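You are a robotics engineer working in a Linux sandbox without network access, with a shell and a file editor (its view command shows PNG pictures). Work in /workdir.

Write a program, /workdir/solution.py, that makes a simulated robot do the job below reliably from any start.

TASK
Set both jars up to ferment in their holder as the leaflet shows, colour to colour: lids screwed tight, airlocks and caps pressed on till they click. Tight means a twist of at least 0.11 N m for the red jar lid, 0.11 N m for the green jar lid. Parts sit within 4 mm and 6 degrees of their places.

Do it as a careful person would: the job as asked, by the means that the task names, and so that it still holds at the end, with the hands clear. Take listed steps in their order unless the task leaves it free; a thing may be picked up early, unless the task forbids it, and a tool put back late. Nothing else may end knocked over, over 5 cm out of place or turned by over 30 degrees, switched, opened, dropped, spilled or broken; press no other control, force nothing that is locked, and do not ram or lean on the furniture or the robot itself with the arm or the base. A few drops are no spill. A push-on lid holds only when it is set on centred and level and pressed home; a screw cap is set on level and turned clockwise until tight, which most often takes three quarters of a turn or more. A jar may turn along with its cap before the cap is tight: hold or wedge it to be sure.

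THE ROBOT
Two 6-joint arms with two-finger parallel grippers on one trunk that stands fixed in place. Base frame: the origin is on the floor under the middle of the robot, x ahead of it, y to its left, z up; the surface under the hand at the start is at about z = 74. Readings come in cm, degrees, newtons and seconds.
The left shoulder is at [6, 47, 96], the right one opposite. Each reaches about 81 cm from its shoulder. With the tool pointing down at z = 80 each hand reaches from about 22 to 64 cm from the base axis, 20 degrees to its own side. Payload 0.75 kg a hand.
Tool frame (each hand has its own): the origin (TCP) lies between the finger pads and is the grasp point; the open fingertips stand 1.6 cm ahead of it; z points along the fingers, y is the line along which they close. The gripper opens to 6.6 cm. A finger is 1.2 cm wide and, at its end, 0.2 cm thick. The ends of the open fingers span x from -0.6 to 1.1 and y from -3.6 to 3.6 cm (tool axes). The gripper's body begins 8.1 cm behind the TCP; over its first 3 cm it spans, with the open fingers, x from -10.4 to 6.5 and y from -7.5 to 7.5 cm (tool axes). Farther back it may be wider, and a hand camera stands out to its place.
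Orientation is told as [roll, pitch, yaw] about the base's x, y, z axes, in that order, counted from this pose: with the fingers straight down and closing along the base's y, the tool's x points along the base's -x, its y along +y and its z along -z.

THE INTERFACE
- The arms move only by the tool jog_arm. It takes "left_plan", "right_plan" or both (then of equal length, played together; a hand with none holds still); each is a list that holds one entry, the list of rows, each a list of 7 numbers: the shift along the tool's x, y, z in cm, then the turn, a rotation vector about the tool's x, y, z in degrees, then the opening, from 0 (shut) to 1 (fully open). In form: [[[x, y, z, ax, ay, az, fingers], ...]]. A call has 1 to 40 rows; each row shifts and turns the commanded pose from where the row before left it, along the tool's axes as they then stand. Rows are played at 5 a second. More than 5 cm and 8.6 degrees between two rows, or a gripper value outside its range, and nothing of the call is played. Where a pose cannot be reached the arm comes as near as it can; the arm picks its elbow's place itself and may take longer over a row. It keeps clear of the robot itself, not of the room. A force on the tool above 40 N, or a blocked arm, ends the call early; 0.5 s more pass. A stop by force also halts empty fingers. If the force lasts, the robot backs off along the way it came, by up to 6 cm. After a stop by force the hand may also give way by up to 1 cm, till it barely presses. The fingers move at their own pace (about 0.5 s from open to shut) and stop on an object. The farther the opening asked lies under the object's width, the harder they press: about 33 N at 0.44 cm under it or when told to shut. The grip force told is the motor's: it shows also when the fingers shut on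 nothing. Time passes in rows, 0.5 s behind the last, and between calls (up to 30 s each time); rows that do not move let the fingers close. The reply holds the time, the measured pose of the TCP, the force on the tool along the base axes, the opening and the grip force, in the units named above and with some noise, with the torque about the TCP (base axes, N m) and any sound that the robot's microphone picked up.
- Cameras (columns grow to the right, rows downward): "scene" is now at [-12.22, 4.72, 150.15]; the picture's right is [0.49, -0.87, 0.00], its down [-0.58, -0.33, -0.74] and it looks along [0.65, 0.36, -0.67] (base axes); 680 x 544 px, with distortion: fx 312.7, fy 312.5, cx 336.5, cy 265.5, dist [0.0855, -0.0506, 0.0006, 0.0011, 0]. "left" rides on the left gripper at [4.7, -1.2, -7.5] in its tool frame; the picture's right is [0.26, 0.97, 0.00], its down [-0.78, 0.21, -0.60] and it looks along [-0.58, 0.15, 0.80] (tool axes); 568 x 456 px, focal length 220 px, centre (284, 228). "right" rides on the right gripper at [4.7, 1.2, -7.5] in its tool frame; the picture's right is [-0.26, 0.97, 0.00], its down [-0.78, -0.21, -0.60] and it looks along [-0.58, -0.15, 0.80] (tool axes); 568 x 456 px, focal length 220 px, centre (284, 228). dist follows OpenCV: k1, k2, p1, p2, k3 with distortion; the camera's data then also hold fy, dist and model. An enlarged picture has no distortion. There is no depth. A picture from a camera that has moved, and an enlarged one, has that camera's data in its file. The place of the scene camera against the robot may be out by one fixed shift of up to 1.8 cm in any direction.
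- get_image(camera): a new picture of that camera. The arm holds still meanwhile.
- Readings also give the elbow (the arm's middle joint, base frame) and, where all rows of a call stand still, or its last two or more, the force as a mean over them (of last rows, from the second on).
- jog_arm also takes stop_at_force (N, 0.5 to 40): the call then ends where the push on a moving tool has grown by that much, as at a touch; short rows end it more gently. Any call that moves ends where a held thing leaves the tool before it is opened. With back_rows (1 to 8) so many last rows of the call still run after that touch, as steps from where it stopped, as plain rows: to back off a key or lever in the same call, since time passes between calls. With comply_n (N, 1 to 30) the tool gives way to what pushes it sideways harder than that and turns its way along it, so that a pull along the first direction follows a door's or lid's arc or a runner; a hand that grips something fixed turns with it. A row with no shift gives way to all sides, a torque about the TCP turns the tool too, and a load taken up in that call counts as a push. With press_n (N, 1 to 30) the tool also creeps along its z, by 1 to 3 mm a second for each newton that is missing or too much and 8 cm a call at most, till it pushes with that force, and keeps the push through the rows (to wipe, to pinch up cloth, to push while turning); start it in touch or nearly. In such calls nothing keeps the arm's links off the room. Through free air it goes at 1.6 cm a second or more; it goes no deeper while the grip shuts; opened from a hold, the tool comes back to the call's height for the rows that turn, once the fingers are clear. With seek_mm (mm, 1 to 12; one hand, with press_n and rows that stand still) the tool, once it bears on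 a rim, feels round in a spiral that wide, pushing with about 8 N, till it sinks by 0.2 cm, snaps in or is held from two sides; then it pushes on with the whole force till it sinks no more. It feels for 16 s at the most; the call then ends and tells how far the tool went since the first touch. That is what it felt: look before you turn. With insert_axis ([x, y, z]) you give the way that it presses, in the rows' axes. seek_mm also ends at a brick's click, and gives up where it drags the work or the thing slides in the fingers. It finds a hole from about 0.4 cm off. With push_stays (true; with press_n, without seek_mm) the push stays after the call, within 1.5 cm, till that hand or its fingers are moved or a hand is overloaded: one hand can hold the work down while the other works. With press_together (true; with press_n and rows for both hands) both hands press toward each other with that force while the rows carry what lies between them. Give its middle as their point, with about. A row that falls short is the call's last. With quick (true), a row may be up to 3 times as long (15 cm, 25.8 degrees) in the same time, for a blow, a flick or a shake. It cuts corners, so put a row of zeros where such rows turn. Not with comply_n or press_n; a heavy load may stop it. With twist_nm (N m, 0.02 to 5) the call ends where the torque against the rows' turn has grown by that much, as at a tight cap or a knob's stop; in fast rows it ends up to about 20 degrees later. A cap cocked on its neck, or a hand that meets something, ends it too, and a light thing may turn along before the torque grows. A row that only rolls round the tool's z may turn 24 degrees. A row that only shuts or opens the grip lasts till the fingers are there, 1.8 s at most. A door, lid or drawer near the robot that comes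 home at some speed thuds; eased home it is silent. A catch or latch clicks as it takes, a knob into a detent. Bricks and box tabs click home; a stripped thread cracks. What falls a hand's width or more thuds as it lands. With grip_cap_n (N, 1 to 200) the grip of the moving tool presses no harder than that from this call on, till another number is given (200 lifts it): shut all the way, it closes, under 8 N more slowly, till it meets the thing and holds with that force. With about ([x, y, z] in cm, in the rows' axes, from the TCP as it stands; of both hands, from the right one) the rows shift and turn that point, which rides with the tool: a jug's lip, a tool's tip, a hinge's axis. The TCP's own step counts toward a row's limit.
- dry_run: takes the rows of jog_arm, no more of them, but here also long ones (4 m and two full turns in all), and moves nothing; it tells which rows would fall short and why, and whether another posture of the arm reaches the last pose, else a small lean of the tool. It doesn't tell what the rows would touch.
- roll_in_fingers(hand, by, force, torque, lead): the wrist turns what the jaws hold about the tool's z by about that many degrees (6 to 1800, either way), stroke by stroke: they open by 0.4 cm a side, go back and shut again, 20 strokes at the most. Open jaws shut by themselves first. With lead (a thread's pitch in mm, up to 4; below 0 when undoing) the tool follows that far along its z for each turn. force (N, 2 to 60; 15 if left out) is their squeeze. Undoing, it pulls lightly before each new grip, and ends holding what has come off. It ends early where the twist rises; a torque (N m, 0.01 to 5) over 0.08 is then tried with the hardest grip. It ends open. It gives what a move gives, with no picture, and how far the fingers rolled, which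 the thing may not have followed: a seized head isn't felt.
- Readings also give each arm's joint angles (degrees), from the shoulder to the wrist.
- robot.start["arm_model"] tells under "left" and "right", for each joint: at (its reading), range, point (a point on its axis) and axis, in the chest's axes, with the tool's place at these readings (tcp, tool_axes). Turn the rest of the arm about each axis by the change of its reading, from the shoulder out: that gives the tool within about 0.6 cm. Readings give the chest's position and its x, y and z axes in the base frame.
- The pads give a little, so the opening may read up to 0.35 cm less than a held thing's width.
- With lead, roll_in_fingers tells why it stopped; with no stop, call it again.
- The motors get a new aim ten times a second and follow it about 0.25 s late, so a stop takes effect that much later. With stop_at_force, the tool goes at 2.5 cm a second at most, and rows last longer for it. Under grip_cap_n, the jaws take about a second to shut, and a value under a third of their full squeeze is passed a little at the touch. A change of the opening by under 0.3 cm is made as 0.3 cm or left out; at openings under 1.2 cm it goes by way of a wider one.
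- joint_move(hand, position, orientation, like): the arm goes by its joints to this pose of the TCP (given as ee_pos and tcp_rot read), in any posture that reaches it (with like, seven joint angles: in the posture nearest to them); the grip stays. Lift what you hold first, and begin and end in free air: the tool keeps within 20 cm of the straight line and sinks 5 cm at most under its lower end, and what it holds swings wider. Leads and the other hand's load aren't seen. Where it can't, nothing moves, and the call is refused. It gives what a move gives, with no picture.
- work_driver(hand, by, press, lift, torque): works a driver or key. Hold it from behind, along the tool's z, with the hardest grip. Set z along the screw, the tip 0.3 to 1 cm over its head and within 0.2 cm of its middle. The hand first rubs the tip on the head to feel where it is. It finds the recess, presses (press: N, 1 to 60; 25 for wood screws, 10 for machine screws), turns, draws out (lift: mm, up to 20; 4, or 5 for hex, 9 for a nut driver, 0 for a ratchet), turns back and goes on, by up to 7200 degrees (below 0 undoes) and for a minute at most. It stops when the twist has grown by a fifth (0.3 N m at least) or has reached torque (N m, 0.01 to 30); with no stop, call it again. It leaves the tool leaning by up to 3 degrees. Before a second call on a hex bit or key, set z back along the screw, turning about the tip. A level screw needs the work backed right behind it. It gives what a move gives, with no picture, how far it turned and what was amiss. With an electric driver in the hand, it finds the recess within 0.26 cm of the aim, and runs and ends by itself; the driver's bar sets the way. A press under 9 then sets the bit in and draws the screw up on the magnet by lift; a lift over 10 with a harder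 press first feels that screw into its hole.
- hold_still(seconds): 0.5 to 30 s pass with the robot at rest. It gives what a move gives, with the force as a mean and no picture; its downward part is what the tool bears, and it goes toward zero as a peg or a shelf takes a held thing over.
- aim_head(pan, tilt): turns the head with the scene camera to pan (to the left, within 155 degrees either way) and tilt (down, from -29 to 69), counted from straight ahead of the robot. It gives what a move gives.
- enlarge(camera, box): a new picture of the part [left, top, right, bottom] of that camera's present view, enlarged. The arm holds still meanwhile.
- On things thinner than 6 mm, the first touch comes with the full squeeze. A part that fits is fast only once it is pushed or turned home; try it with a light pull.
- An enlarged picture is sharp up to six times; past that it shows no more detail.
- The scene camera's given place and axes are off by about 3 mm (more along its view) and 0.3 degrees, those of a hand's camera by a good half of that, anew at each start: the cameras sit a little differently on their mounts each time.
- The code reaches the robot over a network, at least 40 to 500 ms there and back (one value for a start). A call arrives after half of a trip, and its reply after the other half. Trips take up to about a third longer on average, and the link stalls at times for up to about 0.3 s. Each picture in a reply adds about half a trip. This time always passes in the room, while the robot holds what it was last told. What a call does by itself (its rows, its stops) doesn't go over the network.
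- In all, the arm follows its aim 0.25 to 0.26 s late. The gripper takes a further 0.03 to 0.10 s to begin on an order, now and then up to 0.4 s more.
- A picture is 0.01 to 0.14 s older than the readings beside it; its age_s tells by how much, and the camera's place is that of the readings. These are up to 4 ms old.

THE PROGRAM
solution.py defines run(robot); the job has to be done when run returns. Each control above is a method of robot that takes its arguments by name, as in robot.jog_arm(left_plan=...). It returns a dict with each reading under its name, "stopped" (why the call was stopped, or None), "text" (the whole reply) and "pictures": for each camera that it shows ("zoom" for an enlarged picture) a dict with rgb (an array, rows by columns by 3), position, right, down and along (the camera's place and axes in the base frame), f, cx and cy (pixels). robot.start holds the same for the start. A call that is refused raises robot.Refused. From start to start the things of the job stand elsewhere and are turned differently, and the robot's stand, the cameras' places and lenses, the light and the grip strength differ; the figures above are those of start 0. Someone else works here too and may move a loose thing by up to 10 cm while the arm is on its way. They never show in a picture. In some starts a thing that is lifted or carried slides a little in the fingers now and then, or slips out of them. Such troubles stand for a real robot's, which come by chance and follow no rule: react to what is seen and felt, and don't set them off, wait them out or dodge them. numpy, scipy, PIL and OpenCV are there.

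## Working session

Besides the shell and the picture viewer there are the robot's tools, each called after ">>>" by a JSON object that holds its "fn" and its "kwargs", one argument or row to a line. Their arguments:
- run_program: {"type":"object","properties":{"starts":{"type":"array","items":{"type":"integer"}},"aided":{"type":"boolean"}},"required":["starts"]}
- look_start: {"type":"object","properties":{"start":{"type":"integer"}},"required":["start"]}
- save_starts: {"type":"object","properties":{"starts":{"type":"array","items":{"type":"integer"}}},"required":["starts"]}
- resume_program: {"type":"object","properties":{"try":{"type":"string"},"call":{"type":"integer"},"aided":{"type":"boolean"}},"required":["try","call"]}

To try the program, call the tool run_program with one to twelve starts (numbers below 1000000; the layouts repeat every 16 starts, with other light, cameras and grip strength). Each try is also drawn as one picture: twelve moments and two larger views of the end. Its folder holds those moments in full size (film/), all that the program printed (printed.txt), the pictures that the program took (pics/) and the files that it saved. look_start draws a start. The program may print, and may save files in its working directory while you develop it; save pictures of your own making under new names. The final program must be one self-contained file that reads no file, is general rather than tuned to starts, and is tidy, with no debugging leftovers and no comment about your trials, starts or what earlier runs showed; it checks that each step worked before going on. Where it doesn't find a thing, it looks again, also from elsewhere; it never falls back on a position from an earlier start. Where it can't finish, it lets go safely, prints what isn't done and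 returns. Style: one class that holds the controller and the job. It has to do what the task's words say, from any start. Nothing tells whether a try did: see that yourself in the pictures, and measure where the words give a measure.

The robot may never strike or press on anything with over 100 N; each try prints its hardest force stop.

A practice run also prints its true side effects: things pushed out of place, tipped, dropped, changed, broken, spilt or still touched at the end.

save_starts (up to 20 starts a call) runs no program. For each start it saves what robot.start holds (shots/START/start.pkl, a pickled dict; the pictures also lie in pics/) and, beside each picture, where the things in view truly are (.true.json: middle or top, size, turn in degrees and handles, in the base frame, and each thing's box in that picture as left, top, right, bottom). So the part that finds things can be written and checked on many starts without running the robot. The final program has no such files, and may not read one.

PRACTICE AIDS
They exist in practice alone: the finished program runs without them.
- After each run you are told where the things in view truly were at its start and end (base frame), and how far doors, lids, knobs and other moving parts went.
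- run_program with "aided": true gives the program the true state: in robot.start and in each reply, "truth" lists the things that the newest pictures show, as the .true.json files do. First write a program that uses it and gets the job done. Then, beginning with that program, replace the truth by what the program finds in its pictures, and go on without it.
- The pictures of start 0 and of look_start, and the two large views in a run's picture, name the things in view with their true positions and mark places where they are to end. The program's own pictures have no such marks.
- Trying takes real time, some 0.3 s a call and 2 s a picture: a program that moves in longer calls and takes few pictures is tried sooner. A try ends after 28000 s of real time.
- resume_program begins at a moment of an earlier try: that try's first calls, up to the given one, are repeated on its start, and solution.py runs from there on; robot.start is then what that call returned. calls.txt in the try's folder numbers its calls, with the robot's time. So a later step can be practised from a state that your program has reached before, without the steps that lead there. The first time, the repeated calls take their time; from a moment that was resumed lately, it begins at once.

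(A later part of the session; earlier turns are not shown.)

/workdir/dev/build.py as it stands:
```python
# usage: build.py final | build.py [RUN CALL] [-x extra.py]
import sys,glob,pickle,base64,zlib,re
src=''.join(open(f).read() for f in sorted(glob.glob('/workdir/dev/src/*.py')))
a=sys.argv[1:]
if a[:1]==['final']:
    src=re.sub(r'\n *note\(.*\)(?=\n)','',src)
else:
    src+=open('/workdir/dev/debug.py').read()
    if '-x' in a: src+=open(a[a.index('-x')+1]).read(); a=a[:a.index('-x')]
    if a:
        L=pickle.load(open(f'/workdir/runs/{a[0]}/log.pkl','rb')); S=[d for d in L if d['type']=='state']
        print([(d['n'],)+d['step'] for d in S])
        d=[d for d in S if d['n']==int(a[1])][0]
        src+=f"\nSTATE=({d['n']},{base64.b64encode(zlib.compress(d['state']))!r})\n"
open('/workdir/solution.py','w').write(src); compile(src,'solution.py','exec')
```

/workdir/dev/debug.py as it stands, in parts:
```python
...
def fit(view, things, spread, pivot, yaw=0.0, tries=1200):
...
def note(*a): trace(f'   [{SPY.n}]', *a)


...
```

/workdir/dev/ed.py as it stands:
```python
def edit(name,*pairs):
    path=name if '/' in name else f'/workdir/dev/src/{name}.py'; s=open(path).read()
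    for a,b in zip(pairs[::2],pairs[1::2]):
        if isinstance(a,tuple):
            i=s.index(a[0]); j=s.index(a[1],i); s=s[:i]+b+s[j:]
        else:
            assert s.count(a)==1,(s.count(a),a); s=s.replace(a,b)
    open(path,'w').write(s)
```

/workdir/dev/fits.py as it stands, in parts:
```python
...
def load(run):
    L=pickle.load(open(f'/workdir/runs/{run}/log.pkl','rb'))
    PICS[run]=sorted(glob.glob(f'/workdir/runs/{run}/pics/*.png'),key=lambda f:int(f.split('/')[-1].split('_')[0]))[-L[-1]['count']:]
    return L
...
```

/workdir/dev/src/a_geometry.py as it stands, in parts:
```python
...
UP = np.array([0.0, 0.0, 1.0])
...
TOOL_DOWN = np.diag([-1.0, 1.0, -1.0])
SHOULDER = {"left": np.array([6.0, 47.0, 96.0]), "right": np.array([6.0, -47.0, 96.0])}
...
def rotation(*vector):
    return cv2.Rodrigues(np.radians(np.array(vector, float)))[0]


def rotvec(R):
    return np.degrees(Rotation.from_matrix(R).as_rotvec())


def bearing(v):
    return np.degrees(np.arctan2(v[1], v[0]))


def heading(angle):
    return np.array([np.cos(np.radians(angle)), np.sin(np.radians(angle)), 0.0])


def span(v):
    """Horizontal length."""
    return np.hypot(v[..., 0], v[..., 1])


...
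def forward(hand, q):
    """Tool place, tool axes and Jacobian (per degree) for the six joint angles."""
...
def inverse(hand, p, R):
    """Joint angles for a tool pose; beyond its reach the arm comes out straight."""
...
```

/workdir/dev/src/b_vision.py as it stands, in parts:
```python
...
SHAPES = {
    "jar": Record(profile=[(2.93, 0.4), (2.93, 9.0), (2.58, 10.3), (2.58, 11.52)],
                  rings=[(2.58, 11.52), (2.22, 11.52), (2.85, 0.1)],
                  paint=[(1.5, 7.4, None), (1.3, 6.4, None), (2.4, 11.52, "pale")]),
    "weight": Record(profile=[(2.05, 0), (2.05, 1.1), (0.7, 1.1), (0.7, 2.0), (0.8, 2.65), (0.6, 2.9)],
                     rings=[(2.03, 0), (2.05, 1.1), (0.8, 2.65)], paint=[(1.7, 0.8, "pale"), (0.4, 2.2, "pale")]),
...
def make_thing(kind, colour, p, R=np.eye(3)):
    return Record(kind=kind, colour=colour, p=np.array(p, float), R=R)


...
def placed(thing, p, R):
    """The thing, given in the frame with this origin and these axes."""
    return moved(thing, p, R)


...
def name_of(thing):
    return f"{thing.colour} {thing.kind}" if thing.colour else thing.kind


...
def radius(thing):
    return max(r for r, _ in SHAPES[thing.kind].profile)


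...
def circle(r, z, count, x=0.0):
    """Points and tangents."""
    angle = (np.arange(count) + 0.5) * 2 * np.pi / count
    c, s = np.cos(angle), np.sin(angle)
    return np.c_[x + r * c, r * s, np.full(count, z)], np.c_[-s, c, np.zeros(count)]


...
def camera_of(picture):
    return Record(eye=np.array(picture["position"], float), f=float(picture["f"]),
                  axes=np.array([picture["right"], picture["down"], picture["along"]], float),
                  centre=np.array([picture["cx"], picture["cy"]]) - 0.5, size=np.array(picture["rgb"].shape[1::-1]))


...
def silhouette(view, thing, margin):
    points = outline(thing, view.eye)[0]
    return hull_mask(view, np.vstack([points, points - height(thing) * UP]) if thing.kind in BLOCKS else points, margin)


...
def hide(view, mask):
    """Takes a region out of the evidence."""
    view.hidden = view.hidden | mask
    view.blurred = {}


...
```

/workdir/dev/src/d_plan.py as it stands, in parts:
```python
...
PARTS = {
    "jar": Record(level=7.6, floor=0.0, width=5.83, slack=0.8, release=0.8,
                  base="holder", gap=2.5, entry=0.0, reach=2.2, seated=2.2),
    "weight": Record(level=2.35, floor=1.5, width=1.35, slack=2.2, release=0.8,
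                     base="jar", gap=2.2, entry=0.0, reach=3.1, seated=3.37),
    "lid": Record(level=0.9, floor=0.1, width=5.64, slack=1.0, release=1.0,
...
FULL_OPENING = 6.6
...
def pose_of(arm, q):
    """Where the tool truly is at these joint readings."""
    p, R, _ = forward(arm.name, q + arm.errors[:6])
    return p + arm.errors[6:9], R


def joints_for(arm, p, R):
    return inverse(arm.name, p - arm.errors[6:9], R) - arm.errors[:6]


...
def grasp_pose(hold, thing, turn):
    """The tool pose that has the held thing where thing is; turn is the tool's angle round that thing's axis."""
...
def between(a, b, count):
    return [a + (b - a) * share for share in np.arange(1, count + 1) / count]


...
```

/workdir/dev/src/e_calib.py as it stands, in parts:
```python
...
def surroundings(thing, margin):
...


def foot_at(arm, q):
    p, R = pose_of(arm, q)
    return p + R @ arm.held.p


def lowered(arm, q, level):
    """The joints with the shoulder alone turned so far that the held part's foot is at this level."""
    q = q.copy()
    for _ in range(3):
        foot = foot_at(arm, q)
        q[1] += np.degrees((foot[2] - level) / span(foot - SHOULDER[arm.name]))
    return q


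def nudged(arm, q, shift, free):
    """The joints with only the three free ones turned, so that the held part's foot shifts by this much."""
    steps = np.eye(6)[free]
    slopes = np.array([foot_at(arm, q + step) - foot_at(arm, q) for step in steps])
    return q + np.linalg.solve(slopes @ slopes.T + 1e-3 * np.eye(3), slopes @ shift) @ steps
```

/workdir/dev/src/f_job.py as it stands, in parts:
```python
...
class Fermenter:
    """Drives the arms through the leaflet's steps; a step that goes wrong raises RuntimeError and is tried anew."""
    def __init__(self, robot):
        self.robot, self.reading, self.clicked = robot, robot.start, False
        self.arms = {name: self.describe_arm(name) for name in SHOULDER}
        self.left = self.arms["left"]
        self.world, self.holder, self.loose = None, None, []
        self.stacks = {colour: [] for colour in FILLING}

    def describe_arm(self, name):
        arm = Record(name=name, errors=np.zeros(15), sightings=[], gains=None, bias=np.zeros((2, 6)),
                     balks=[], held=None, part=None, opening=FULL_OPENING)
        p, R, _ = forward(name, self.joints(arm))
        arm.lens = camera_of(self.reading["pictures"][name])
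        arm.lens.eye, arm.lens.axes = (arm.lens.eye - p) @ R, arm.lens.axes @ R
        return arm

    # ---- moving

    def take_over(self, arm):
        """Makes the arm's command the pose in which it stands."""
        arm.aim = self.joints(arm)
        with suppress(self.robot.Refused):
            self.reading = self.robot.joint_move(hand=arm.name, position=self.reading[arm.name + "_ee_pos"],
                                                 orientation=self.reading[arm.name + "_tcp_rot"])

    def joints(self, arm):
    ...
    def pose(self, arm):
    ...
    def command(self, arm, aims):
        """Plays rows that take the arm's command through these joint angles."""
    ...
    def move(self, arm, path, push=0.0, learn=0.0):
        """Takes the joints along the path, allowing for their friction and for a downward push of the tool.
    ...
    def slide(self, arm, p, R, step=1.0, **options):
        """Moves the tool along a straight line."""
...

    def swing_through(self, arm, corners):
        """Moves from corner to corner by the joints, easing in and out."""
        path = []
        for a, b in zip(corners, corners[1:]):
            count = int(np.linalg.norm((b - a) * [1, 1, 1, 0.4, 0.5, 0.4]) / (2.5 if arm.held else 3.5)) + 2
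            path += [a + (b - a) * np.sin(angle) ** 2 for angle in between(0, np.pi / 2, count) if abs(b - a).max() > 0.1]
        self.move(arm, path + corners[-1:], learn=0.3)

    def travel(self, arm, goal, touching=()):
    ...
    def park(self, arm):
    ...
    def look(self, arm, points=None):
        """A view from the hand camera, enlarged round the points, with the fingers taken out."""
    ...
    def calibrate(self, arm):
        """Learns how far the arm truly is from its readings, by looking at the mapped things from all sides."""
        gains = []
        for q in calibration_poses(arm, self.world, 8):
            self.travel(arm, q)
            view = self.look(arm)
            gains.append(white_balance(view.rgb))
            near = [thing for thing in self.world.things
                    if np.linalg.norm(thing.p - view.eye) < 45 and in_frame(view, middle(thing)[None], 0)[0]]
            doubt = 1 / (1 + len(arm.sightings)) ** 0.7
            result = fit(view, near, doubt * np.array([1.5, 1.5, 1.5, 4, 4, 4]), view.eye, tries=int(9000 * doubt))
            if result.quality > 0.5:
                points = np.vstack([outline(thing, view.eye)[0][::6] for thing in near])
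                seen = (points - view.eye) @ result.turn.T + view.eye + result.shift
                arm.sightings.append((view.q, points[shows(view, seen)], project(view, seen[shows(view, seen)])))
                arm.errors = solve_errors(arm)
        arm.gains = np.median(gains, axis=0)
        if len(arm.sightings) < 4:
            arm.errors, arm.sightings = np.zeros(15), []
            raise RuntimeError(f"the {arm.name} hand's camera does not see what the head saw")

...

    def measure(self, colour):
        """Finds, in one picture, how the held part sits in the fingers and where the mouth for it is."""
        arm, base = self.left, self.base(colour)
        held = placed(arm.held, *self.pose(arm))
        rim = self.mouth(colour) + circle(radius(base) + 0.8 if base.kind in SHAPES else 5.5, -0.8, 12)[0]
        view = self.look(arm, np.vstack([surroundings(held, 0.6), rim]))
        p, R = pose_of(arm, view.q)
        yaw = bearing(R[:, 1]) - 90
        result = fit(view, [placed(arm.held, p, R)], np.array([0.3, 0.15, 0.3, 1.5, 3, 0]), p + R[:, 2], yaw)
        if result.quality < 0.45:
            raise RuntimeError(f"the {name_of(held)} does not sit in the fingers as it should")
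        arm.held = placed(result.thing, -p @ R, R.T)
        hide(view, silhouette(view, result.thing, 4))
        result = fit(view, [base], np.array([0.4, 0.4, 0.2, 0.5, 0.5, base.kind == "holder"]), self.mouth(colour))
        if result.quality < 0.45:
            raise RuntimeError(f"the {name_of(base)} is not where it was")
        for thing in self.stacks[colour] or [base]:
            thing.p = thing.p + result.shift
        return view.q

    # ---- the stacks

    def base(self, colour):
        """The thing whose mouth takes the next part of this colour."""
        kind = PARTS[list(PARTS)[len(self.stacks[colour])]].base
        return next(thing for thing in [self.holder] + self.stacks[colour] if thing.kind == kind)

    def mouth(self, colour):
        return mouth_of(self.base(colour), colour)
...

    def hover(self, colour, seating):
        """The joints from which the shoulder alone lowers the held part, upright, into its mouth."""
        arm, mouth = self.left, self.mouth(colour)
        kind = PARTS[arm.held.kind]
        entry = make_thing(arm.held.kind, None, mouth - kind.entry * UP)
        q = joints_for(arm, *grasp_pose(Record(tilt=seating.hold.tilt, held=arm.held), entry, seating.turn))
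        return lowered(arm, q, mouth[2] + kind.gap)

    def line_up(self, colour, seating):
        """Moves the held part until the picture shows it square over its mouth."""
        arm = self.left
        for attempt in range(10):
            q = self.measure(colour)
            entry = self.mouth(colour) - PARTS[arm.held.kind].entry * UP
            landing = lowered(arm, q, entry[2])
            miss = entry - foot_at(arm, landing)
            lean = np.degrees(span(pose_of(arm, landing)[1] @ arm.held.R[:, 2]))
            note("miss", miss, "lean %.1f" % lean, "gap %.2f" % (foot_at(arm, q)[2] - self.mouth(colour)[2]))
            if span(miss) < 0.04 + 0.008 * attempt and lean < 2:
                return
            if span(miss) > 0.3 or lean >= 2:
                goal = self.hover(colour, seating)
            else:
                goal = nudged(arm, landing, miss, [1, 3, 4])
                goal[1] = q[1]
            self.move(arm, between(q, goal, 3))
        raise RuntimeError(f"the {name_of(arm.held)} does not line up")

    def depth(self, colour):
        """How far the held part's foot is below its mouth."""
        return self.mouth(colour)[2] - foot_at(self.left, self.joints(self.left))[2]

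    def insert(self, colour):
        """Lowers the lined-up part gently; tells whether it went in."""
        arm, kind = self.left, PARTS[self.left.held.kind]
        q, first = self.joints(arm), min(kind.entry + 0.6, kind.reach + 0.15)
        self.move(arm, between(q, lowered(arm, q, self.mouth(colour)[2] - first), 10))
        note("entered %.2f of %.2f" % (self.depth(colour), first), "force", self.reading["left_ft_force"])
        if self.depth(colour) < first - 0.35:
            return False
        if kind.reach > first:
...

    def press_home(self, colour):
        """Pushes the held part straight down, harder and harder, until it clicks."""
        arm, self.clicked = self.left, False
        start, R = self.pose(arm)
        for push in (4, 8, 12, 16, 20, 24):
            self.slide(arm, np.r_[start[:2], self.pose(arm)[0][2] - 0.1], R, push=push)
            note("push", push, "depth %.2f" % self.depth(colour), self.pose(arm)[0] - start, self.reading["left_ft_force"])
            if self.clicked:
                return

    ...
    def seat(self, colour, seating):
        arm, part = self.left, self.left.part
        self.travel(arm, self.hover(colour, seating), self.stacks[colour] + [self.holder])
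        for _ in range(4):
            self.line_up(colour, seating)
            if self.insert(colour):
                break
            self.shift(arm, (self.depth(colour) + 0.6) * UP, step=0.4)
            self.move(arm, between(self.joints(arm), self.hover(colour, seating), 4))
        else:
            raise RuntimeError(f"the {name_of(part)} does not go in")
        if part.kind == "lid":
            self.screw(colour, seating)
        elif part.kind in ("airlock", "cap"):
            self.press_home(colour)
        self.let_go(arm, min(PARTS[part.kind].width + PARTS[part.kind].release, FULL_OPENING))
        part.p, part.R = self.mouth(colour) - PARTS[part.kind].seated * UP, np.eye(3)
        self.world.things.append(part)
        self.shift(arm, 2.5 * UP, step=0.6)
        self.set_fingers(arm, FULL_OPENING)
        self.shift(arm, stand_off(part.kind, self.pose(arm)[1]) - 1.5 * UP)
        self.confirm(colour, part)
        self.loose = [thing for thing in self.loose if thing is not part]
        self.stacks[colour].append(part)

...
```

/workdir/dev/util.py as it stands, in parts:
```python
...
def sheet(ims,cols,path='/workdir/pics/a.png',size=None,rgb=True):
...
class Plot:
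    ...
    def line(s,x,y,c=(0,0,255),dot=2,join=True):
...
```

View /workdir/pics/a.png

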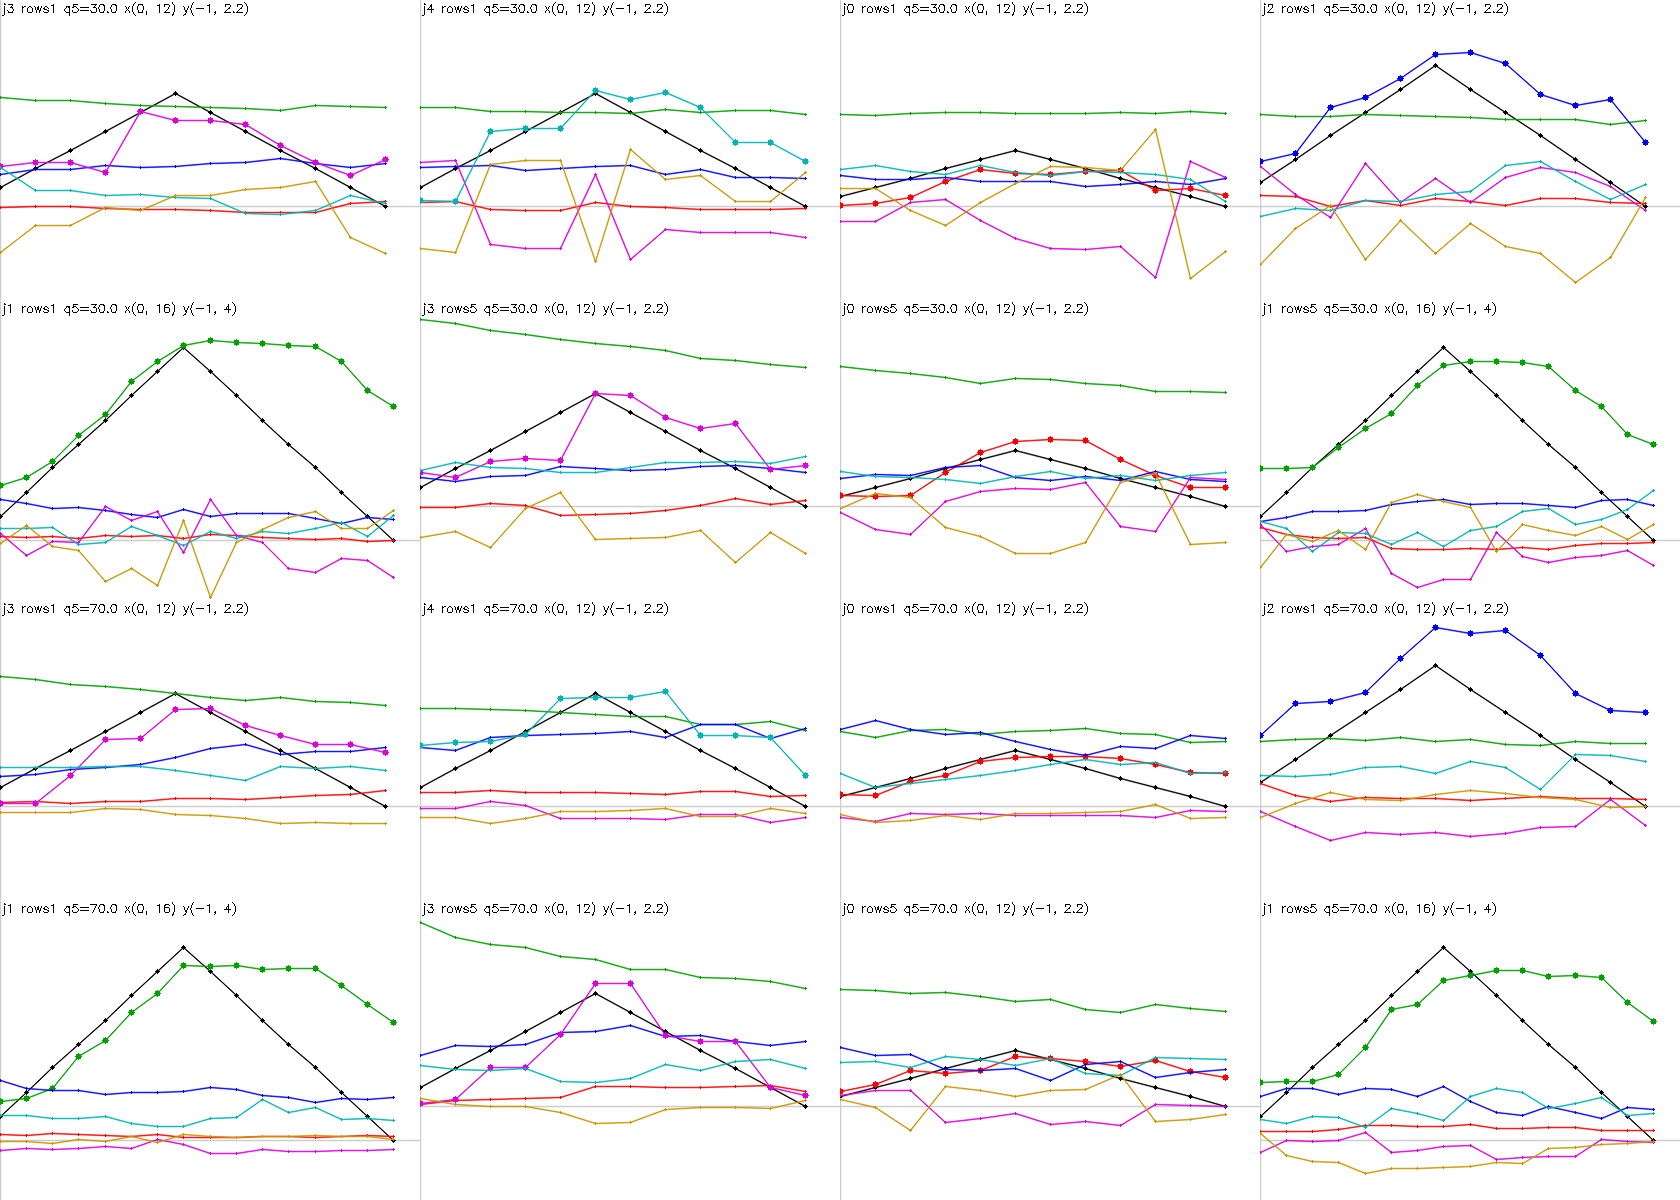

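```bash
cd /workdir/dev && cat > quant.py <<'EOF'
from fits import *
def q_of(r,h='left'): return inverse(h,np.array(r[h+'_ee_pos']),Rotation.from_euler('xyz',r[h+'_tcp_rot'],degrees=True).as_matrix()@TOOL_DOWN)
def pairs(run):
    out=[]
    for d in load(run):
        if d['type']=='call' and d['name']=='joint_move' and d['args']['hand']=='left':
            p=np.array(d['args']['position']); R=Rotation.from_euler('xyz',d['args']['orientation'],degrees=True).as_matrix()@TOOL_DOWN
        if d['type']=='call' and 'left_plan' in d['args']:
            for row in d['args']['left_plan'][0]: p=p+R@row[:3]; R=R@rotation(*row[3:6])
            out.append((p,R,q_of(d['reply']),np.array(d['reply']['left_joint angles'])[[0,1,3,4,5,6]]))
    return out
if __name__=='__main__':
    D=pairs('025_start0')[4:]
    def score(fn):
        E=np.array([q-inverse('left',*fn(p,R)) for p,R,q,_ in D[:100]]); return E[:,[0,3,4,5]].std(0)
    print('none',score(lambda p,R:(p,R)))
    rnd=lambda x,s:np.round(x/s)*s
    res=[]
    for s in (.1,.2,.25,.3,.4,.5,np.degrees(.005),np.degrees(.01),.75,1,360/1024,360/512):
        for nm,B in (('rel',TOOL_DOWN),('abs',np.eye(3))):
            for seq in ('xyz','XYZ','zyz'):
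                res.append((score(lambda p,R:(p,Rotation.from_euler(seq,rnd(Rotation.from_matrix(R@B).as_euler(seq,degrees=True),s),degrees=True).as_matrix()@B)),s,nm,seq))
            res.append((score(lambda p,R:(p,rotation(*rnd(rotvec(R@B),s))@B)),s,nm,'rv'))
            res.append((score(lambda p,R:(p,Rotation.from_quat(rnd(Rotation.from_matrix(R@B).as_quat(),np.radians(s))).as_matrix()@B)),s,nm,'quat'))
    for s in (.05,.1,.2): res.append((score(lambda p,R:(rnd(p,s),R)),s,'pos',''))
    for r in sorted(res,key=lambda r:r[0][1])[:6]: print(r)
    for p,R,q,ja in D[10:38]:
        P,Q,_=forward('left',q); print(inverse('left',p,R),q-inverse('left',p,R),'cart',(P-p)*10,rotvec(R.T@Q))
EOF
python quant.py
```

```text
none [0.1  0.33 0.19 0.39]
(array([0.1 , 0.33, 0.19, 0.39]), 0.1, 'rel', 'zyz')
(array([0.1 , 0.33, 0.19, 0.39]), 0.1, 'abs', 'zyz')
(array([0.1 , 0.34, 0.21, 0.39]), 0.1, 'rel', 'xyz')
(array([0.1 , 0.34, 0.21, 0.39]), 0.1, 'abs', 'xyz')
(array([0.1 , 0.34, 0.19, 0.39]), 0.1, 'pos', '')
(array([0.13, 0.34, 0.2 , 0.4 ]), 0.2, 'pos', '')
[-20.9    8.92 105.57  21.11  30.16 -41.35] [ 0.05  1.05  0.46  0.5   0.02 -0.5 ] cart [ -2.2    0.4  -11.97] [ 0.75  1.22 -0.25]
[-20.9    8.92 105.57  21.11  30.36 -41.35] [ 0.04  1.06  0.41  0.46 -0.14 -0.45] cart [ -1.51   0.3  -11.4 ] [ 0.62  1.07 -0.25]
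[-20.9    8.92 105.57  21.11  30.56 -41.35] [ 0.06  1.06  0.43  0.49 -0.35 -0.49] cart [ -0.91   0.41 -11.14] [ 0.49  0.92 -0.25]
[-20.9    8.92 105.57  21.11  30.76 -41.35] [-0.03  1.01  0.43 -0.41  0.2   0.44] cart [ -2.62   1.21 -12.18] [ 0.54  1.59 -0.33]
[-20.9    8.92 105.57  21.11  30.96 -41.35] [-0.04  1.01  0.38 -0.45  0.03  0.49] cart [ -1.92   1.12 -11.62] [ 0.41  1.43 -0.33]
[-20.9    8.92 105.57  21.11  31.16 -41.35] [-0.05  1.    0.4  -0.45 -0.17  0.49] cart [ -1.42   1.12 -11.26] [ 0.28  1.28 -0.33]
[-20.9    8.92 105.57  21.11  31.36 -41.35] [ 0.04  1.    0.43  0.33  0.03 -0.59] cart [ -2.12   0.52 -11.3 ] [ 0.68  1.2  -0.  ]
[-20.9    8.92 105.57  21.11  31.16 -41.35] [-0.01  0.99  0.44 -0.57  0.14  0.61] cart [ -2.32   1.72 -12.06] [ 0.42  1.59 -0.38]
[-20.9    8.92 105.57  21.11  30.96 -41.35] [-0.02  1.03  0.33 -0.25  0.42  0.28] cart [ -2.82   0.92 -12.02] [ 0.71  1.63 -0.31]
[-20.9    8.92 105.57  21.11  30.76 -41.35] [-0.03  1.    0.39 -0.28  0.45  0.32] cart [ -3.22   0.91 -12.18] [ 0.74  1.68 -0.32]
[-20.9    8.92 105.57  21.11  30.56 -41.35] [-0.04  1.02  0.3  -0.28  0.28  0.05] cart [ -2.31   0.71 -11.54] [ 0.61  1.5  -0.02]
[-20.9    8.92 105.57  21.11  30.36 -41.35] [-0.04  1.02  0.3  -0.28  0.48  0.05] cart [ -2.91   0.7  -11.9 ] [ 0.74  1.65 -0.02]
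[-20.9    8.92 105.57  21.11  30.16 -41.35] [-0.02  0.98  0.3  -0.33  0.48  0.35] cart [ -2.8    0.9  -11.57] [ 0.69  1.63 -0.28]
[-20.8    8.92 105.57  21.11  30.16 -41.35] [-0.09  0.98  0.32 -0.16  0.4   0.19] cart [ -2.97   0.11 -11.47] [ 0.75  1.52 -0.22]
[-20.7    8.92 105.57  21.11  30.16 -41.35] [-0.17  0.97  0.29 -0.16  0.44  0.18] cart [ -3.24  -0.58 -11.27] [ 0.81  1.51 -0.14]
[-20.6    8.92 105.57  21.11  30.16 -41.35] [-0.2   0.99  0.29  0.04  0.37 -0.04] cart [ -3.2   -1.17 -11.17] [ 0.87  1.4  -0.07]
[-20.5    8.92 105.57  21.11  30.16 -41.35] [-0.13  0.99  0.31  0.08  0.34 -0.21] cart [ -2.97  -0.66 -11.27] [0.83 1.39 0.01]
[-20.4    8.92 105.57  21.11  30.16 -41.35] [-0.11  1.    0.26 -0.15  0.43  0.04] cart [ -2.83  -0.15 -11.27] [ 0.77  1.5  -0.06]
[-20.3    8.92 105.57  21.11  30.16 -41.35] [-0.25  0.99  0.26 -0.34  0.36  0.24] cart [ -3.09  -0.94 -11.17] [0.73 1.49 0.03]
[-20.4    8.92 105.57  21.11  30.16 -41.35] [-0.16  0.98  0.27 -0.45  0.32  0.43] cart [ -2.63  -0.05 -11.17] [ 0.61  1.51 -0.13]
[-20.5    8.92 105.57  21.11  30.16 -41.35] [-0.03  0.99  0.21 -0.46  0.37  0.42] cart [ -2.07   0.84 -10.97] [ 0.55  1.52 -0.21]
[-20.6    8.92 105.57  21.11  30.16 -41.35] [ 0.08  1.    0.23 -0.43  0.36  0.38] cart [ -1.7    1.73 -11.07] [ 0.49  1.53 -0.29]
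[-20.7    8.92 105.57  21.11  30.16 -41.35] [-0.04  0.98  0.26 -0.76  0.34  0.82] cart [ -2.14   1.42 -11.37] [ 0.43  1.64 -0.36]
[-20.8    8.92 105.57  21.11  30.16 -41.35] [ 0.09  1.01  0.23  0.47  0.28 -0.77] cart [ -1.77   0.31 -10.57] [0.79 1.19 0.07]
[-20.9    8.92 105.57  21.11  30.16 -41.35] [ 0.11  0.99  0.3   0.31  0.05 -0.49] cart [ -1.2    0.9  -10.47] [ 0.57  1.11 -0.1 ]
[-20.9    8.92 105.82  21.11  30.16 -41.35] [ 0.12  0.98  0.23  0.42 -0.11 -0.62] cart [-0.45  0.66 -9.56] [ 0.48  0.88 -0.06]
[-20.9    8.92 106.07  21.11  30.16 -41.35] [ 0.1   0.96  0.06  0.13 -0.02 -0.23] cart [ 0.1   0.72 -8.56] [ 0.36  0.87 -0.15]
[-20.9    8.92 106.32  21.11  30.16 -41.35] [-0.    0.96  0.3  -0.12 -0.04  0.01] cart [ -1.33   0.77 -10.27] [ 0.41  1.15 -0.12]
```

```bash
cd /workdir && cat > dev/x1.py <<'EOF'

def _run(self):
    arm=self.left; OUT=[]
    for a in self.arms.values(): self.take_over(a); self.park(a)
    for q in ([-21,10,106,21,30,-41],):
        q=np.array(q,float); self.swing_through(arm,[self.joints(arm),q]); self.move(arm,[self.joints(arm)]); aim=arm.aim; p,R,_=forward('left',aim)
        for name,dp,dr,n in (('rollz.1',0*UP,R[:,2]*.1,14),('pitch.1',0*UP,R[:,1]*.1,14),('yaw.1',0*UP,UP*.1,14),('z.3mm',-.03*UP,0*UP,14),('z2mm',-.2*UP,0*UP,14),('x.3mm',.03*heading(0),0*UP,14),('y.3mm',.03*heading(90),0*UP,14),('y2mm',.2*heading(90),0*UP,14)):
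            D=[]
            for k in list(range(1,n+1))+list(range(n-1,-1,-1)):
                to=inverse('left',p+dp*k,rotation(*dr*k)@R)
                self.command(arm,[to,to]); D.append(np.r_[to-aim,self.joints(arm)-aim])
            OUT.append((name,np.array(D)))
    pickle.dump(OUT,open('steps.pkl','wb'))
Fermenter.run=_run
EOF
python dev/build.py -x dev/x1.py
```

```text
(no output)
```

>>> {"fn": "run_program", "kwargs": {
  "starts": [0],
  "aided": true
}}

```text
start 0: the program ran to its end; ended at 333 s after 230 calls; force stops 0; side effects: none; picture: runs/026_start0/film.png
truly, at the start (base frame, cm): jar holder middle [44.5, 27.3, 75.5], turned -4.0 degrees; beet jar middle [51.8, 39.1, 79.7], turned -13.0 degrees; glass weight middle [32.9, 43.2, 75.4], turned 143.0 degrees; airlock float middle [38.7, 13.2, 75.6], turned 77.0 degrees; bean jar middle [56.4, 54.3, 79.7], turned 40.0 degrees; glass weight middle [40.5, 46.8, 75.4], turned 112.0 degrees; airlock float middle [49.3, 4.3, 75.6], turned -167.0 degrees; red jar lid middle [51.3, 11.2, 75.4], turned -27.0 degrees; red airlock middle [42.4, -5.7, 75.6], turned -78.0 degrees; red airlock cap middle [28.0, 31.7, 74.6], turned 139.0 degrees; green jar lid middle [46.5, 55.3, 75.4], turned 165.0 degrees; green airlock middle [26.2, 18.7, 75.6], turned 67.0 degrees; green airlock cap middle [30.4, 5.5, 74.6], turned 119.0 degrees; drying block middle [40.1, 2.3, 75.0], turned -71.0 degrees; square slider middle [41.0, 66.5, 75.5], turned -96.0 degrees; hub nut middle [31.5, 68.0, 74.8], turned 0.0 degrees
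truly, at the end (base frame, cm): jar holder middle [44.5, 27.3, 75.5], turned -4.0 degrees; beet jar middle [51.8, 39.1, 79.7], turned -13.0 degrees; glass weight middle [32.9, 43.2, 75.4], turned 143.0 degrees; airlock float middle [38.7, 13.2, 75.6], turned 77.0 degrees; bean jar middle [56.4, 54.3, 79.7], turned 40.0 degrees; glass weight middle [40.5, 46.8, 75.4], turned 112.0 degrees; airlock float middle [49.3, 4.3, 75.6], turned -167.0 degrees; red jar lid middle [51.3, 11.2, 75.4], turned -27.0 degrees; red airlock middle [42.4, -5.7, 75.6], turned -78.0 degrees; red airlock cap middle [28.0, 31.7, 74.6], turned 139.0 degrees; green jar lid middle [46.5, 55.3, 75.4], turned 165.0 degrees; green airlock middle [26.2, 18.7, 75.6], turned 67.0 degrees; green airlock cap middle [30.4, 5.5, 74.6], turned 119.0 degrees; leaflet middle [71.0, 26.3, 87.3], turned -98.0 degrees; drying block middle [40.1, 2.3, 75.0], turned -71.0 degrees
```

```bash
cd /workdir/dev && python - <<'EOF'
from util import *
O=pickle.load(open('../runs/026_start0/steps.pkl','rb')); ims=[]
C=[(255,0,0),(0,160,0),(0,0,255),(220,0,220),(0,180,180),(200,150,0)]
for name,D in O:
    big='2mm' in name
    P=Plot(420,420,(0,len(D)),(-2,2.5),name+(' lag' if big else ''))
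    for k in range(6):
        if big: P.line(range(len(D)),D[:,k+6]-D[:,k],C[k],dot=2)
        else: P.line(range(len(D)),D[:,k+6],C[k],dot=2); P.line(range(len(D)),D[:,k],C[k],dot=1,join=False)
    ims.append(P.im)
sheet(ims,4)
EOF
```

```text
(no output)
```

View /workdir/pics/a.png

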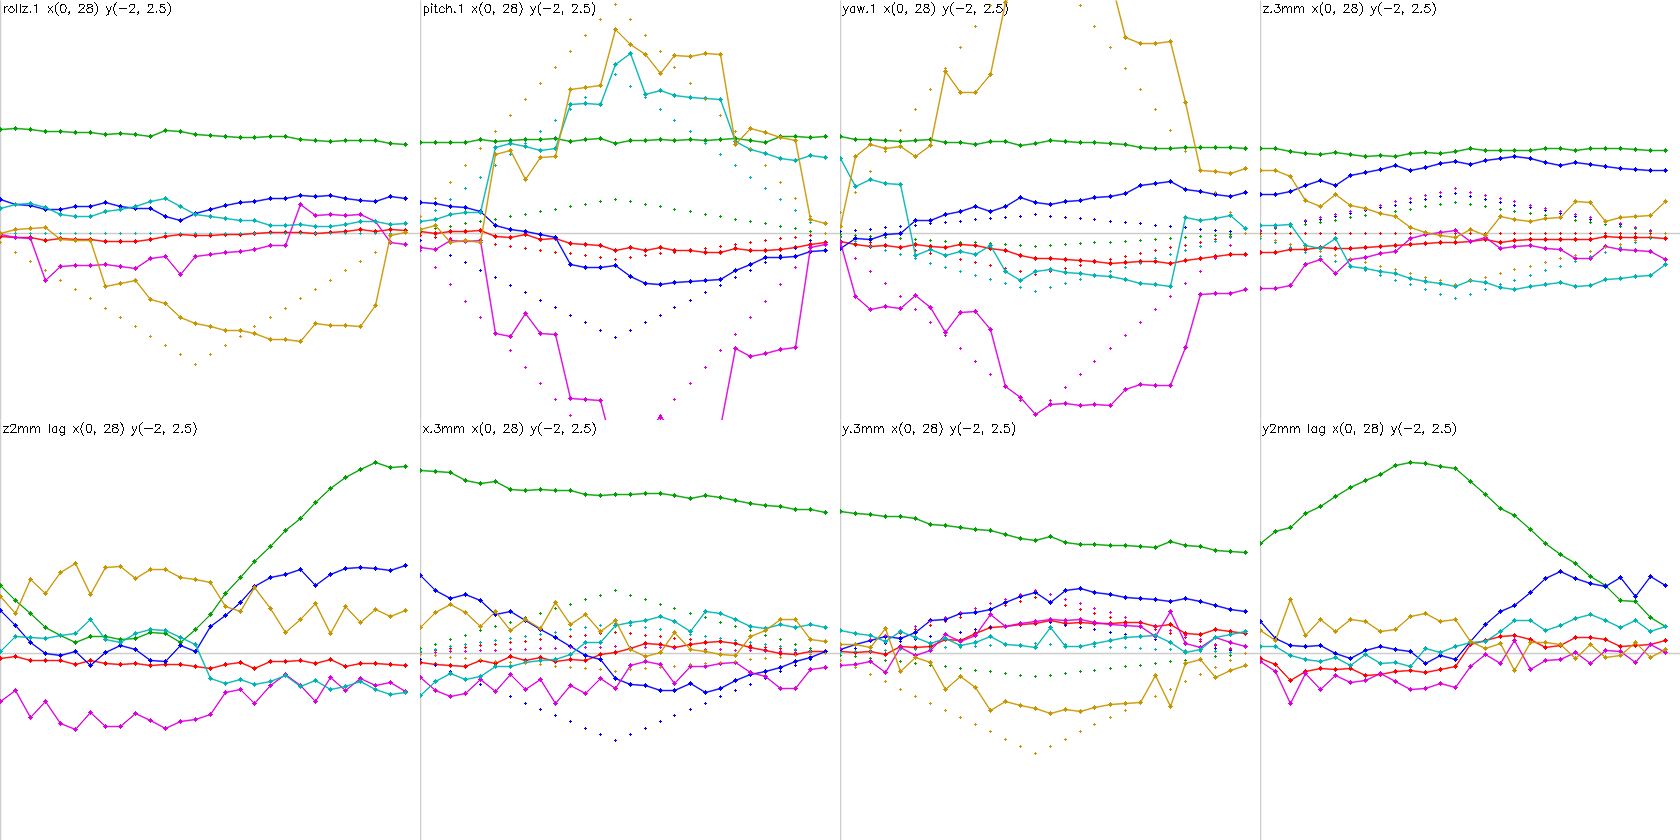

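```bash
cd /workdir/dev
python - <<'EOF'
from ed import edit
edit('f_job',('    def describe_arm','    # ---- moving'),'',
'''        self.arms = {name: self.describe_arm(name) for name in SHOULDER}
''','''        self.arms = {name: Record(name=name, aim=None, opening=FULL_OPENING, held=None, part=None, lens=None, gains=None,
                                  errors=np.zeros(15), sightings=[], bias=np.zeros((2, 6)), balks=[]) for name in SHOULDER}
''',
'''        gains = []
''','''        self.reading, gains = self.robot.hold_still(seconds=0.5), []
        p, R, _ = forward(arm.name, self.joints(arm))
        arm.lens = camera_of(self.robot.get_image(camera=arm.name)["pictures"][arm.name])
        arm.lens.eye, arm.lens.axes = (arm.lens.eye - p) @ R, arm.lens.axes @ R
''',
'''    def swing_through(''','''    def creep(self, arm, offset):
        """Shifts the command without turning it: the arm follows small shifts smoothly, small turns only in jerks."""
        p, R, _ = forward(arm.name, arm.aim)
        self.command(arm, [inverse(arm.name, p + share * offset, R) for share in (0.5, 1, 1)])

    def swing_through(''',
('    def measure(self','    # ---- the stacks'),'''    def measure(self, colour, close=False):
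        """Finds, in one picture, how the held part sits in the fingers and where the mouth for it is.

        From close above, the part hides most of the mouth, and the picture mainly tells its place to the side.
        """
        arm, base = self.left, self.base(colour)
        held = placed(arm.held, *self.pose(arm))
        rim = self.mouth(colour) + circle(radius(base) + 0.8 if base.kind in SHAPES else 5.5, -0.8 - 2 * close, 12)[0]
        view = self.look(arm, np.vstack([surroundings(held, 0.6), rim]))
        p, R = pose_of(arm, view.q)
        yaw = bearing(R[:, 1]) - 90
        result = fit(view, [placed(arm.held, p, R)], np.array([0.3, 0.15, 0.3, 1.5, 3, 0]), p + R[:, 2], yaw)
        if result.quality < 0.45:
            raise RuntimeError(f"the {name_of(held)} does not sit in the fingers as it should")
        arm.held = placed(result.thing, -p @ R, R.T)
        hide(view, silhouette(view, result.thing, 4))
        spread = [0.02, 0.15, 0.02, 0, 0, 0] if close else [0.4, 0.4, 0.2, 0.5, 0.5, base.kind == "holder"]
        result = fit(view, [base], np.array(spread), self.mouth(colour), yaw)
        if result.quality > 0.45:
            for thing in self.stacks[colour] or [base]:
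                thing.p = thing.p + result.shift
        elif not close:
            raise RuntimeError(f"the {name_of(base)} is not where it was")

''',
('    def hover(self','    def press_home'),'''    def hover(self, colour, seating):
        """The pose that has the held part upright over its mouth, both in sight of the hand camera."""
        held = self.left.held
        over = make_thing(held.kind, None, self.mouth(colour) + PARTS[held.kind].gap * UP)
        return grasp_pose(Record(tilt=seating.hold.tilt, held=held), over, seating.turn)

    def miss(self, colour):
        """The way from the held part's foot to its mouth."""
        return self.mouth(colour) - foot_at(self.left, self.joints(self.left))

    def depth(self, colour):
        return self.miss(colour)[2]

    def line_up(self, colour, seating):
        """Brings the held part, coming down from above, upright and square over its mouth and close to it."""
        arm = self.left
        for _ in range(4):
            p, R = self.hover(colour, seating)
            self.slide(arm, p + 1.2 * UP, R)
            self.slide(arm, p, R, step=0.4)
            self.measure(colour)
            lean = np.degrees(span(self.pose(arm)[1] @ arm.held.R[:, 2]))
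            note("miss", self.miss(colour), "lean %.1f" % lean)
            if span(self.miss(colour)) < 0.35 and lean < 1.5:
                break
        for _ in range(4):
            for _ in range(20):
                miss = self.miss(colour) + (0.35 - PARTS[arm.held.kind].entry) * UP
                if miss[2] > -0.1 and span(miss) < 0.035:
                    break
                self.creep(arm, np.r_[np.clip(0.8 * miss[:2], -0.15, 0.15), np.clip(miss[2], -0.3, 0)])
                note("  creep", self.miss(colour))
            self.measure(colour, close=True)
            note("close miss", self.miss(colour))
            if span(self.miss(colour)) < 0.06:
                return

    def insert(self, colour):
        """Lowers the lined-up part in small steps until it rests on something; tells whether it went in."""
        kind, behind = PARTS[self.left.held.kind], 0.0
        while behind < 0.35 and self.depth(colour) < kind.reach + 0.1:
            before = self.depth(colour)
            step = 0.15 if before < kind.entry + 0.4 else 0.3
            self.creep(self.left, -step * UP)
            behind = max(0.0, behind + 0.85 * step - (self.depth(colour) - before))
            note("  sink", self.miss(colour), "behind %.2f" % behind, self.reading["left_ft_force"])
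        return self.depth(colour) > kind.reach - 0.3

''',
('        self.travel(arm, self.hover','        for _ in range(4):\n            self.line_up'),'''        p, R = self.hover(colour, seating)
        self.travel(arm, joints_for(arm, p + 1.2 * UP, R), self.stacks[colour] + [self.holder])
''',
'''            self.move(arm, between(self.joints(arm), self.hover(colour, seating), 4))
''','')
edit('e_calib',('def lowered','def nudged'),'')
s=open('src/e_calib.py').read(); open('src/e_calib.py','w').write(s[:s.index('def nudged')])
EOF
python build.py
```

```text
(no output)
```

>>> {"fn": "run_program", "kwargs": {
  "starts": [0],
  "aided": true
}}

```text
start 0: the program ran to its end; ended at 178 s after 77 calls; force stops 0; side effects: none; picture: runs/027_start0/film.png
truly, at the start (base frame, cm): jar holder middle [44.5, 27.3, 75.5], turned -4.0 degrees; beet jar middle [51.8, 39.1, 79.7], turned -13.0 degrees; glass weight middle [32.9, 43.2, 75.4], turned 143.0 degrees; airlock float middle [38.7, 13.2, 75.6], turned 77.0 degrees; bean jar middle [56.4, 54.3, 79.7], turned 40.0 degrees; glass weight middle [40.5, 46.8, 75.4], turned 112.0 degrees; airlock float middle [49.3, 4.3, 75.6], turned -167.0 degrees; red jar lid middle [51.3, 11.2, 75.4], turned -27.0 degrees; red airlock middle [42.4, -5.7, 75.6], turned -78.0 degrees; red airlock cap middle [28.0, 31.7, 74.6], turned 139.0 degrees; green jar lid middle [46.5, 55.3, 75.4], turned 165.0 degrees; green airlock middle [26.2, 18.7, 75.6], turned 67.0 degrees; green airlock cap middle [30.4, 5.5, 74.6], turned 119.0 degrees; drying block middle [40.1, 2.3, 75.0], turned -71.0 degrees; square slider middle [41.0, 66.5, 75.5], turned -96.0 degrees; hub nut middle [31.5, 68.0, 74.8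], turned 0.0 degrees
truly, at the end (base frame, cm): jar holder middle [44.9, 27.1, 75.5], turned -4.0 degrees; beet jar middle [58.3, 43.3, 79.8], turned -21.0 degrees; glass weight middle [32.9, 43.2, 75.4], turned 143.0 degrees; airlock float middle [38.7, 13.2, 75.6], turned 77.0 degrees; bean jar middle [50.5, 26.6, 80.6], turned -27.0 degrees; glass weight middle [40.5, 46.8, 75.4], turned 112.0 degrees; airlock float middle [49.3, 4.3, 75.6], turned -167.0 degrees; red jar lid middle [51.3, 11.2, 75.4], turned -27.0 degrees; red airlock middle [42.4, -5.7, 75.6], turned -78.0 degrees; red airlock cap middle [28.0, 31.7, 74.6], turned 139.0 degrees; green jar lid middle [46.5, 55.3, 75.4], turned 165.0 degrees; green airlock middle [26.2, 18.7, 75.6], turned 67.0 degrees; green airlock cap middle [30.4, 5.5, 74.6], turned 119.0 degrees; leaflet middle [71.0, 26.3, 87.3], turned -98.0 degrees; square slider middle [41.0, 66.5, 75.5], turned -96.0 degrees; spinner lid middle [53.0, 70.0, 75.2], turned -65.0 degrees
Traceback (most recent call last):
  File "solution.py", line 1423, in run
    job.run()
    ~~~~~~~^^
  File "solution.py", line 1337, in run
    self.install(kind, colour)
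    ~~~~~~~~~~~~^^^^^^^^^^^^^^
  File "solution.py", line 1403, in outer
    return inner(self, *a, **k)
  File "solution.py", line 1324, in install
    self.pick(part, plan.grasp)
    ~~~~~~~~~^^^^^^^^^^^^^^^^^^
  File "solution.py", line 1403, in outer
    return inner(self, *a, **k)
  File "solution.py", line 1151, in pick
    if self.find(arm, part) > 0.6:
       ~~~~~~~~~^^^^^^^^^^^
  File "solution.py", line 1105, in find
    raise RuntimeError(f"the {name_of(thing)} is not where it was")
RuntimeError: the red jar is not where it was
```

```bash
cd /workdir; tail -n +12 runs/027_start0/trace.txt | cut -c1-150 | head -230
```

```text
[30] t86 cpu8 install jar green
   [30] tilt 25 cost 0.4
[30] t86 cpu9 pick jar 
   [33] fit jarx1 q0.76 shift [ 0.06 -0.   -0.07] turn [-0.  0.  0.]
   [35] grasp error [0.02 0.05 0.01] force [-5.7, -1.0, 1.4]
   [36] width 5.83
[38] t114 cpu9 line_up green 
   [41] fit jarx1 q0.67 shift [-0.   -0.03 -0.02] turn [ 0.3  0.7 -0. ]
   [41] fit holderx1 q0.74 shift [ 0.    0.02 -0.02] turn [-0. -0. -0.]
   [41] miss [-0.07  0.07 -2.51] lean 0.5
   [42]   creep [-0.02  0.03 -2.17]
   [43]   creep [ 0.03  0.01 -1.92]
   [44]   creep [ 0.03  0.05 -1.5 ]
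   [45]   creep [ 0.02  0.07 -1.29]
   [46]   creep [-0.02  0.04 -1.03]
   [47]   creep [ 0.05 -0.   -0.7 ]
   [48]   creep [ 0.02  0.02 -0.31]
   [49] fit jarx1 q0.66 shift [-0.03  0.05  0.01] turn [ 0.1 -0.  -0. ]
   [49] fit holderx1 q0.73 shift [-0.02 -0.02 -0.01] turn [ 0. -0. -0.]
   [49] close miss [ 0.02 -0.06 -0.32]
   [50]   creep [ 0.06 -0.13 -0.24]
   [51]   creep [ 0.07 -0.12 -0.2 ]
   [52]   creep [ 0.14 -0.13 -0.01]
   [53]   creep [ 0.06 -0.09  0.05]
   [54]   creep [0.02 0.01 0.01]
   [55] fit jarx1 q0.67 shift [-0.    0.01  0.  ] turn [0. 0. 0.]
   [55] fit holderx1 q0.73 shift [ 0.02  0.02 -0.  ] turn [ 0. -0. -0.]
   [55] close miss [0.05 0.02 0.01]
   [56]   sink [0.05 0.03 0.11] behind 0.03 [-3.2, 1.5, -2.5]
   [57]   sink [0.03 0.06 0.22] behind 0.05 [-3.1, 2.3, -0.9]
   [58]   sink [-0.01  0.07  0.3 ] behind 0.09 [-3.0, 1.6, -2.4]
   [59]   sink [-0.05  0.1   0.45] behind 0.07 [-2.4, 1.5, -1.9]
   [60]   sink [-0.21  0.16  0.61] behind 0.17 [-0.6, -0.4, -2.0]
   [61]   sink [-0.29  0.2   0.89] behind 0.14 [0.1, 0.5, -1.8]
   [62]   sink [-0.28  0.22  1.2 ] behind 0.09 [0.2, 0.5, -0.5]
   [63]   sink [-0.32  0.25  1.46] behind 0.08 [0.1, -0.3, -1.7]
   [64]   sink [-0.31  0.25  1.67] behind 0.13 [0.9, 0.1, -0.5]
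   [65]   sink [-0.28  0.23  1.97] behind 0.08 [-0.2, -0.4, -2.0]
   [66]   sink [-0.31  0.25  2.22] behind 0.09 [-0.6, 0.8, 2.7]
   [67]   sink [-0.4   0.33  2.22] behind 0.34 [-2.4, 1.9, 7.2]
   [68]   sink [-0.56  0.36  2.25] behind 0.57 [-2.8, 2.0, 11.2]
[73] t169 cpu10 confirm green jar
   [74] fit jarx1 q0.68 shift [ 0.43 -0.25  0.05] turn [0.4 0.8 0. ]
   [74] fit holderx1 q0.70 shift [ 0.31 -0.27  0.05] turn [ 0.4 -0.9  0. ]
[74] t169 cpu10 install jar red
   [74] tilt 25 cost 1.0
[74] t169 cpu11 pick jar 
   [77] fit jarx1 q0.22 shift [0.75 0.15 0.  ] turn [-0.  0.  0.]
```

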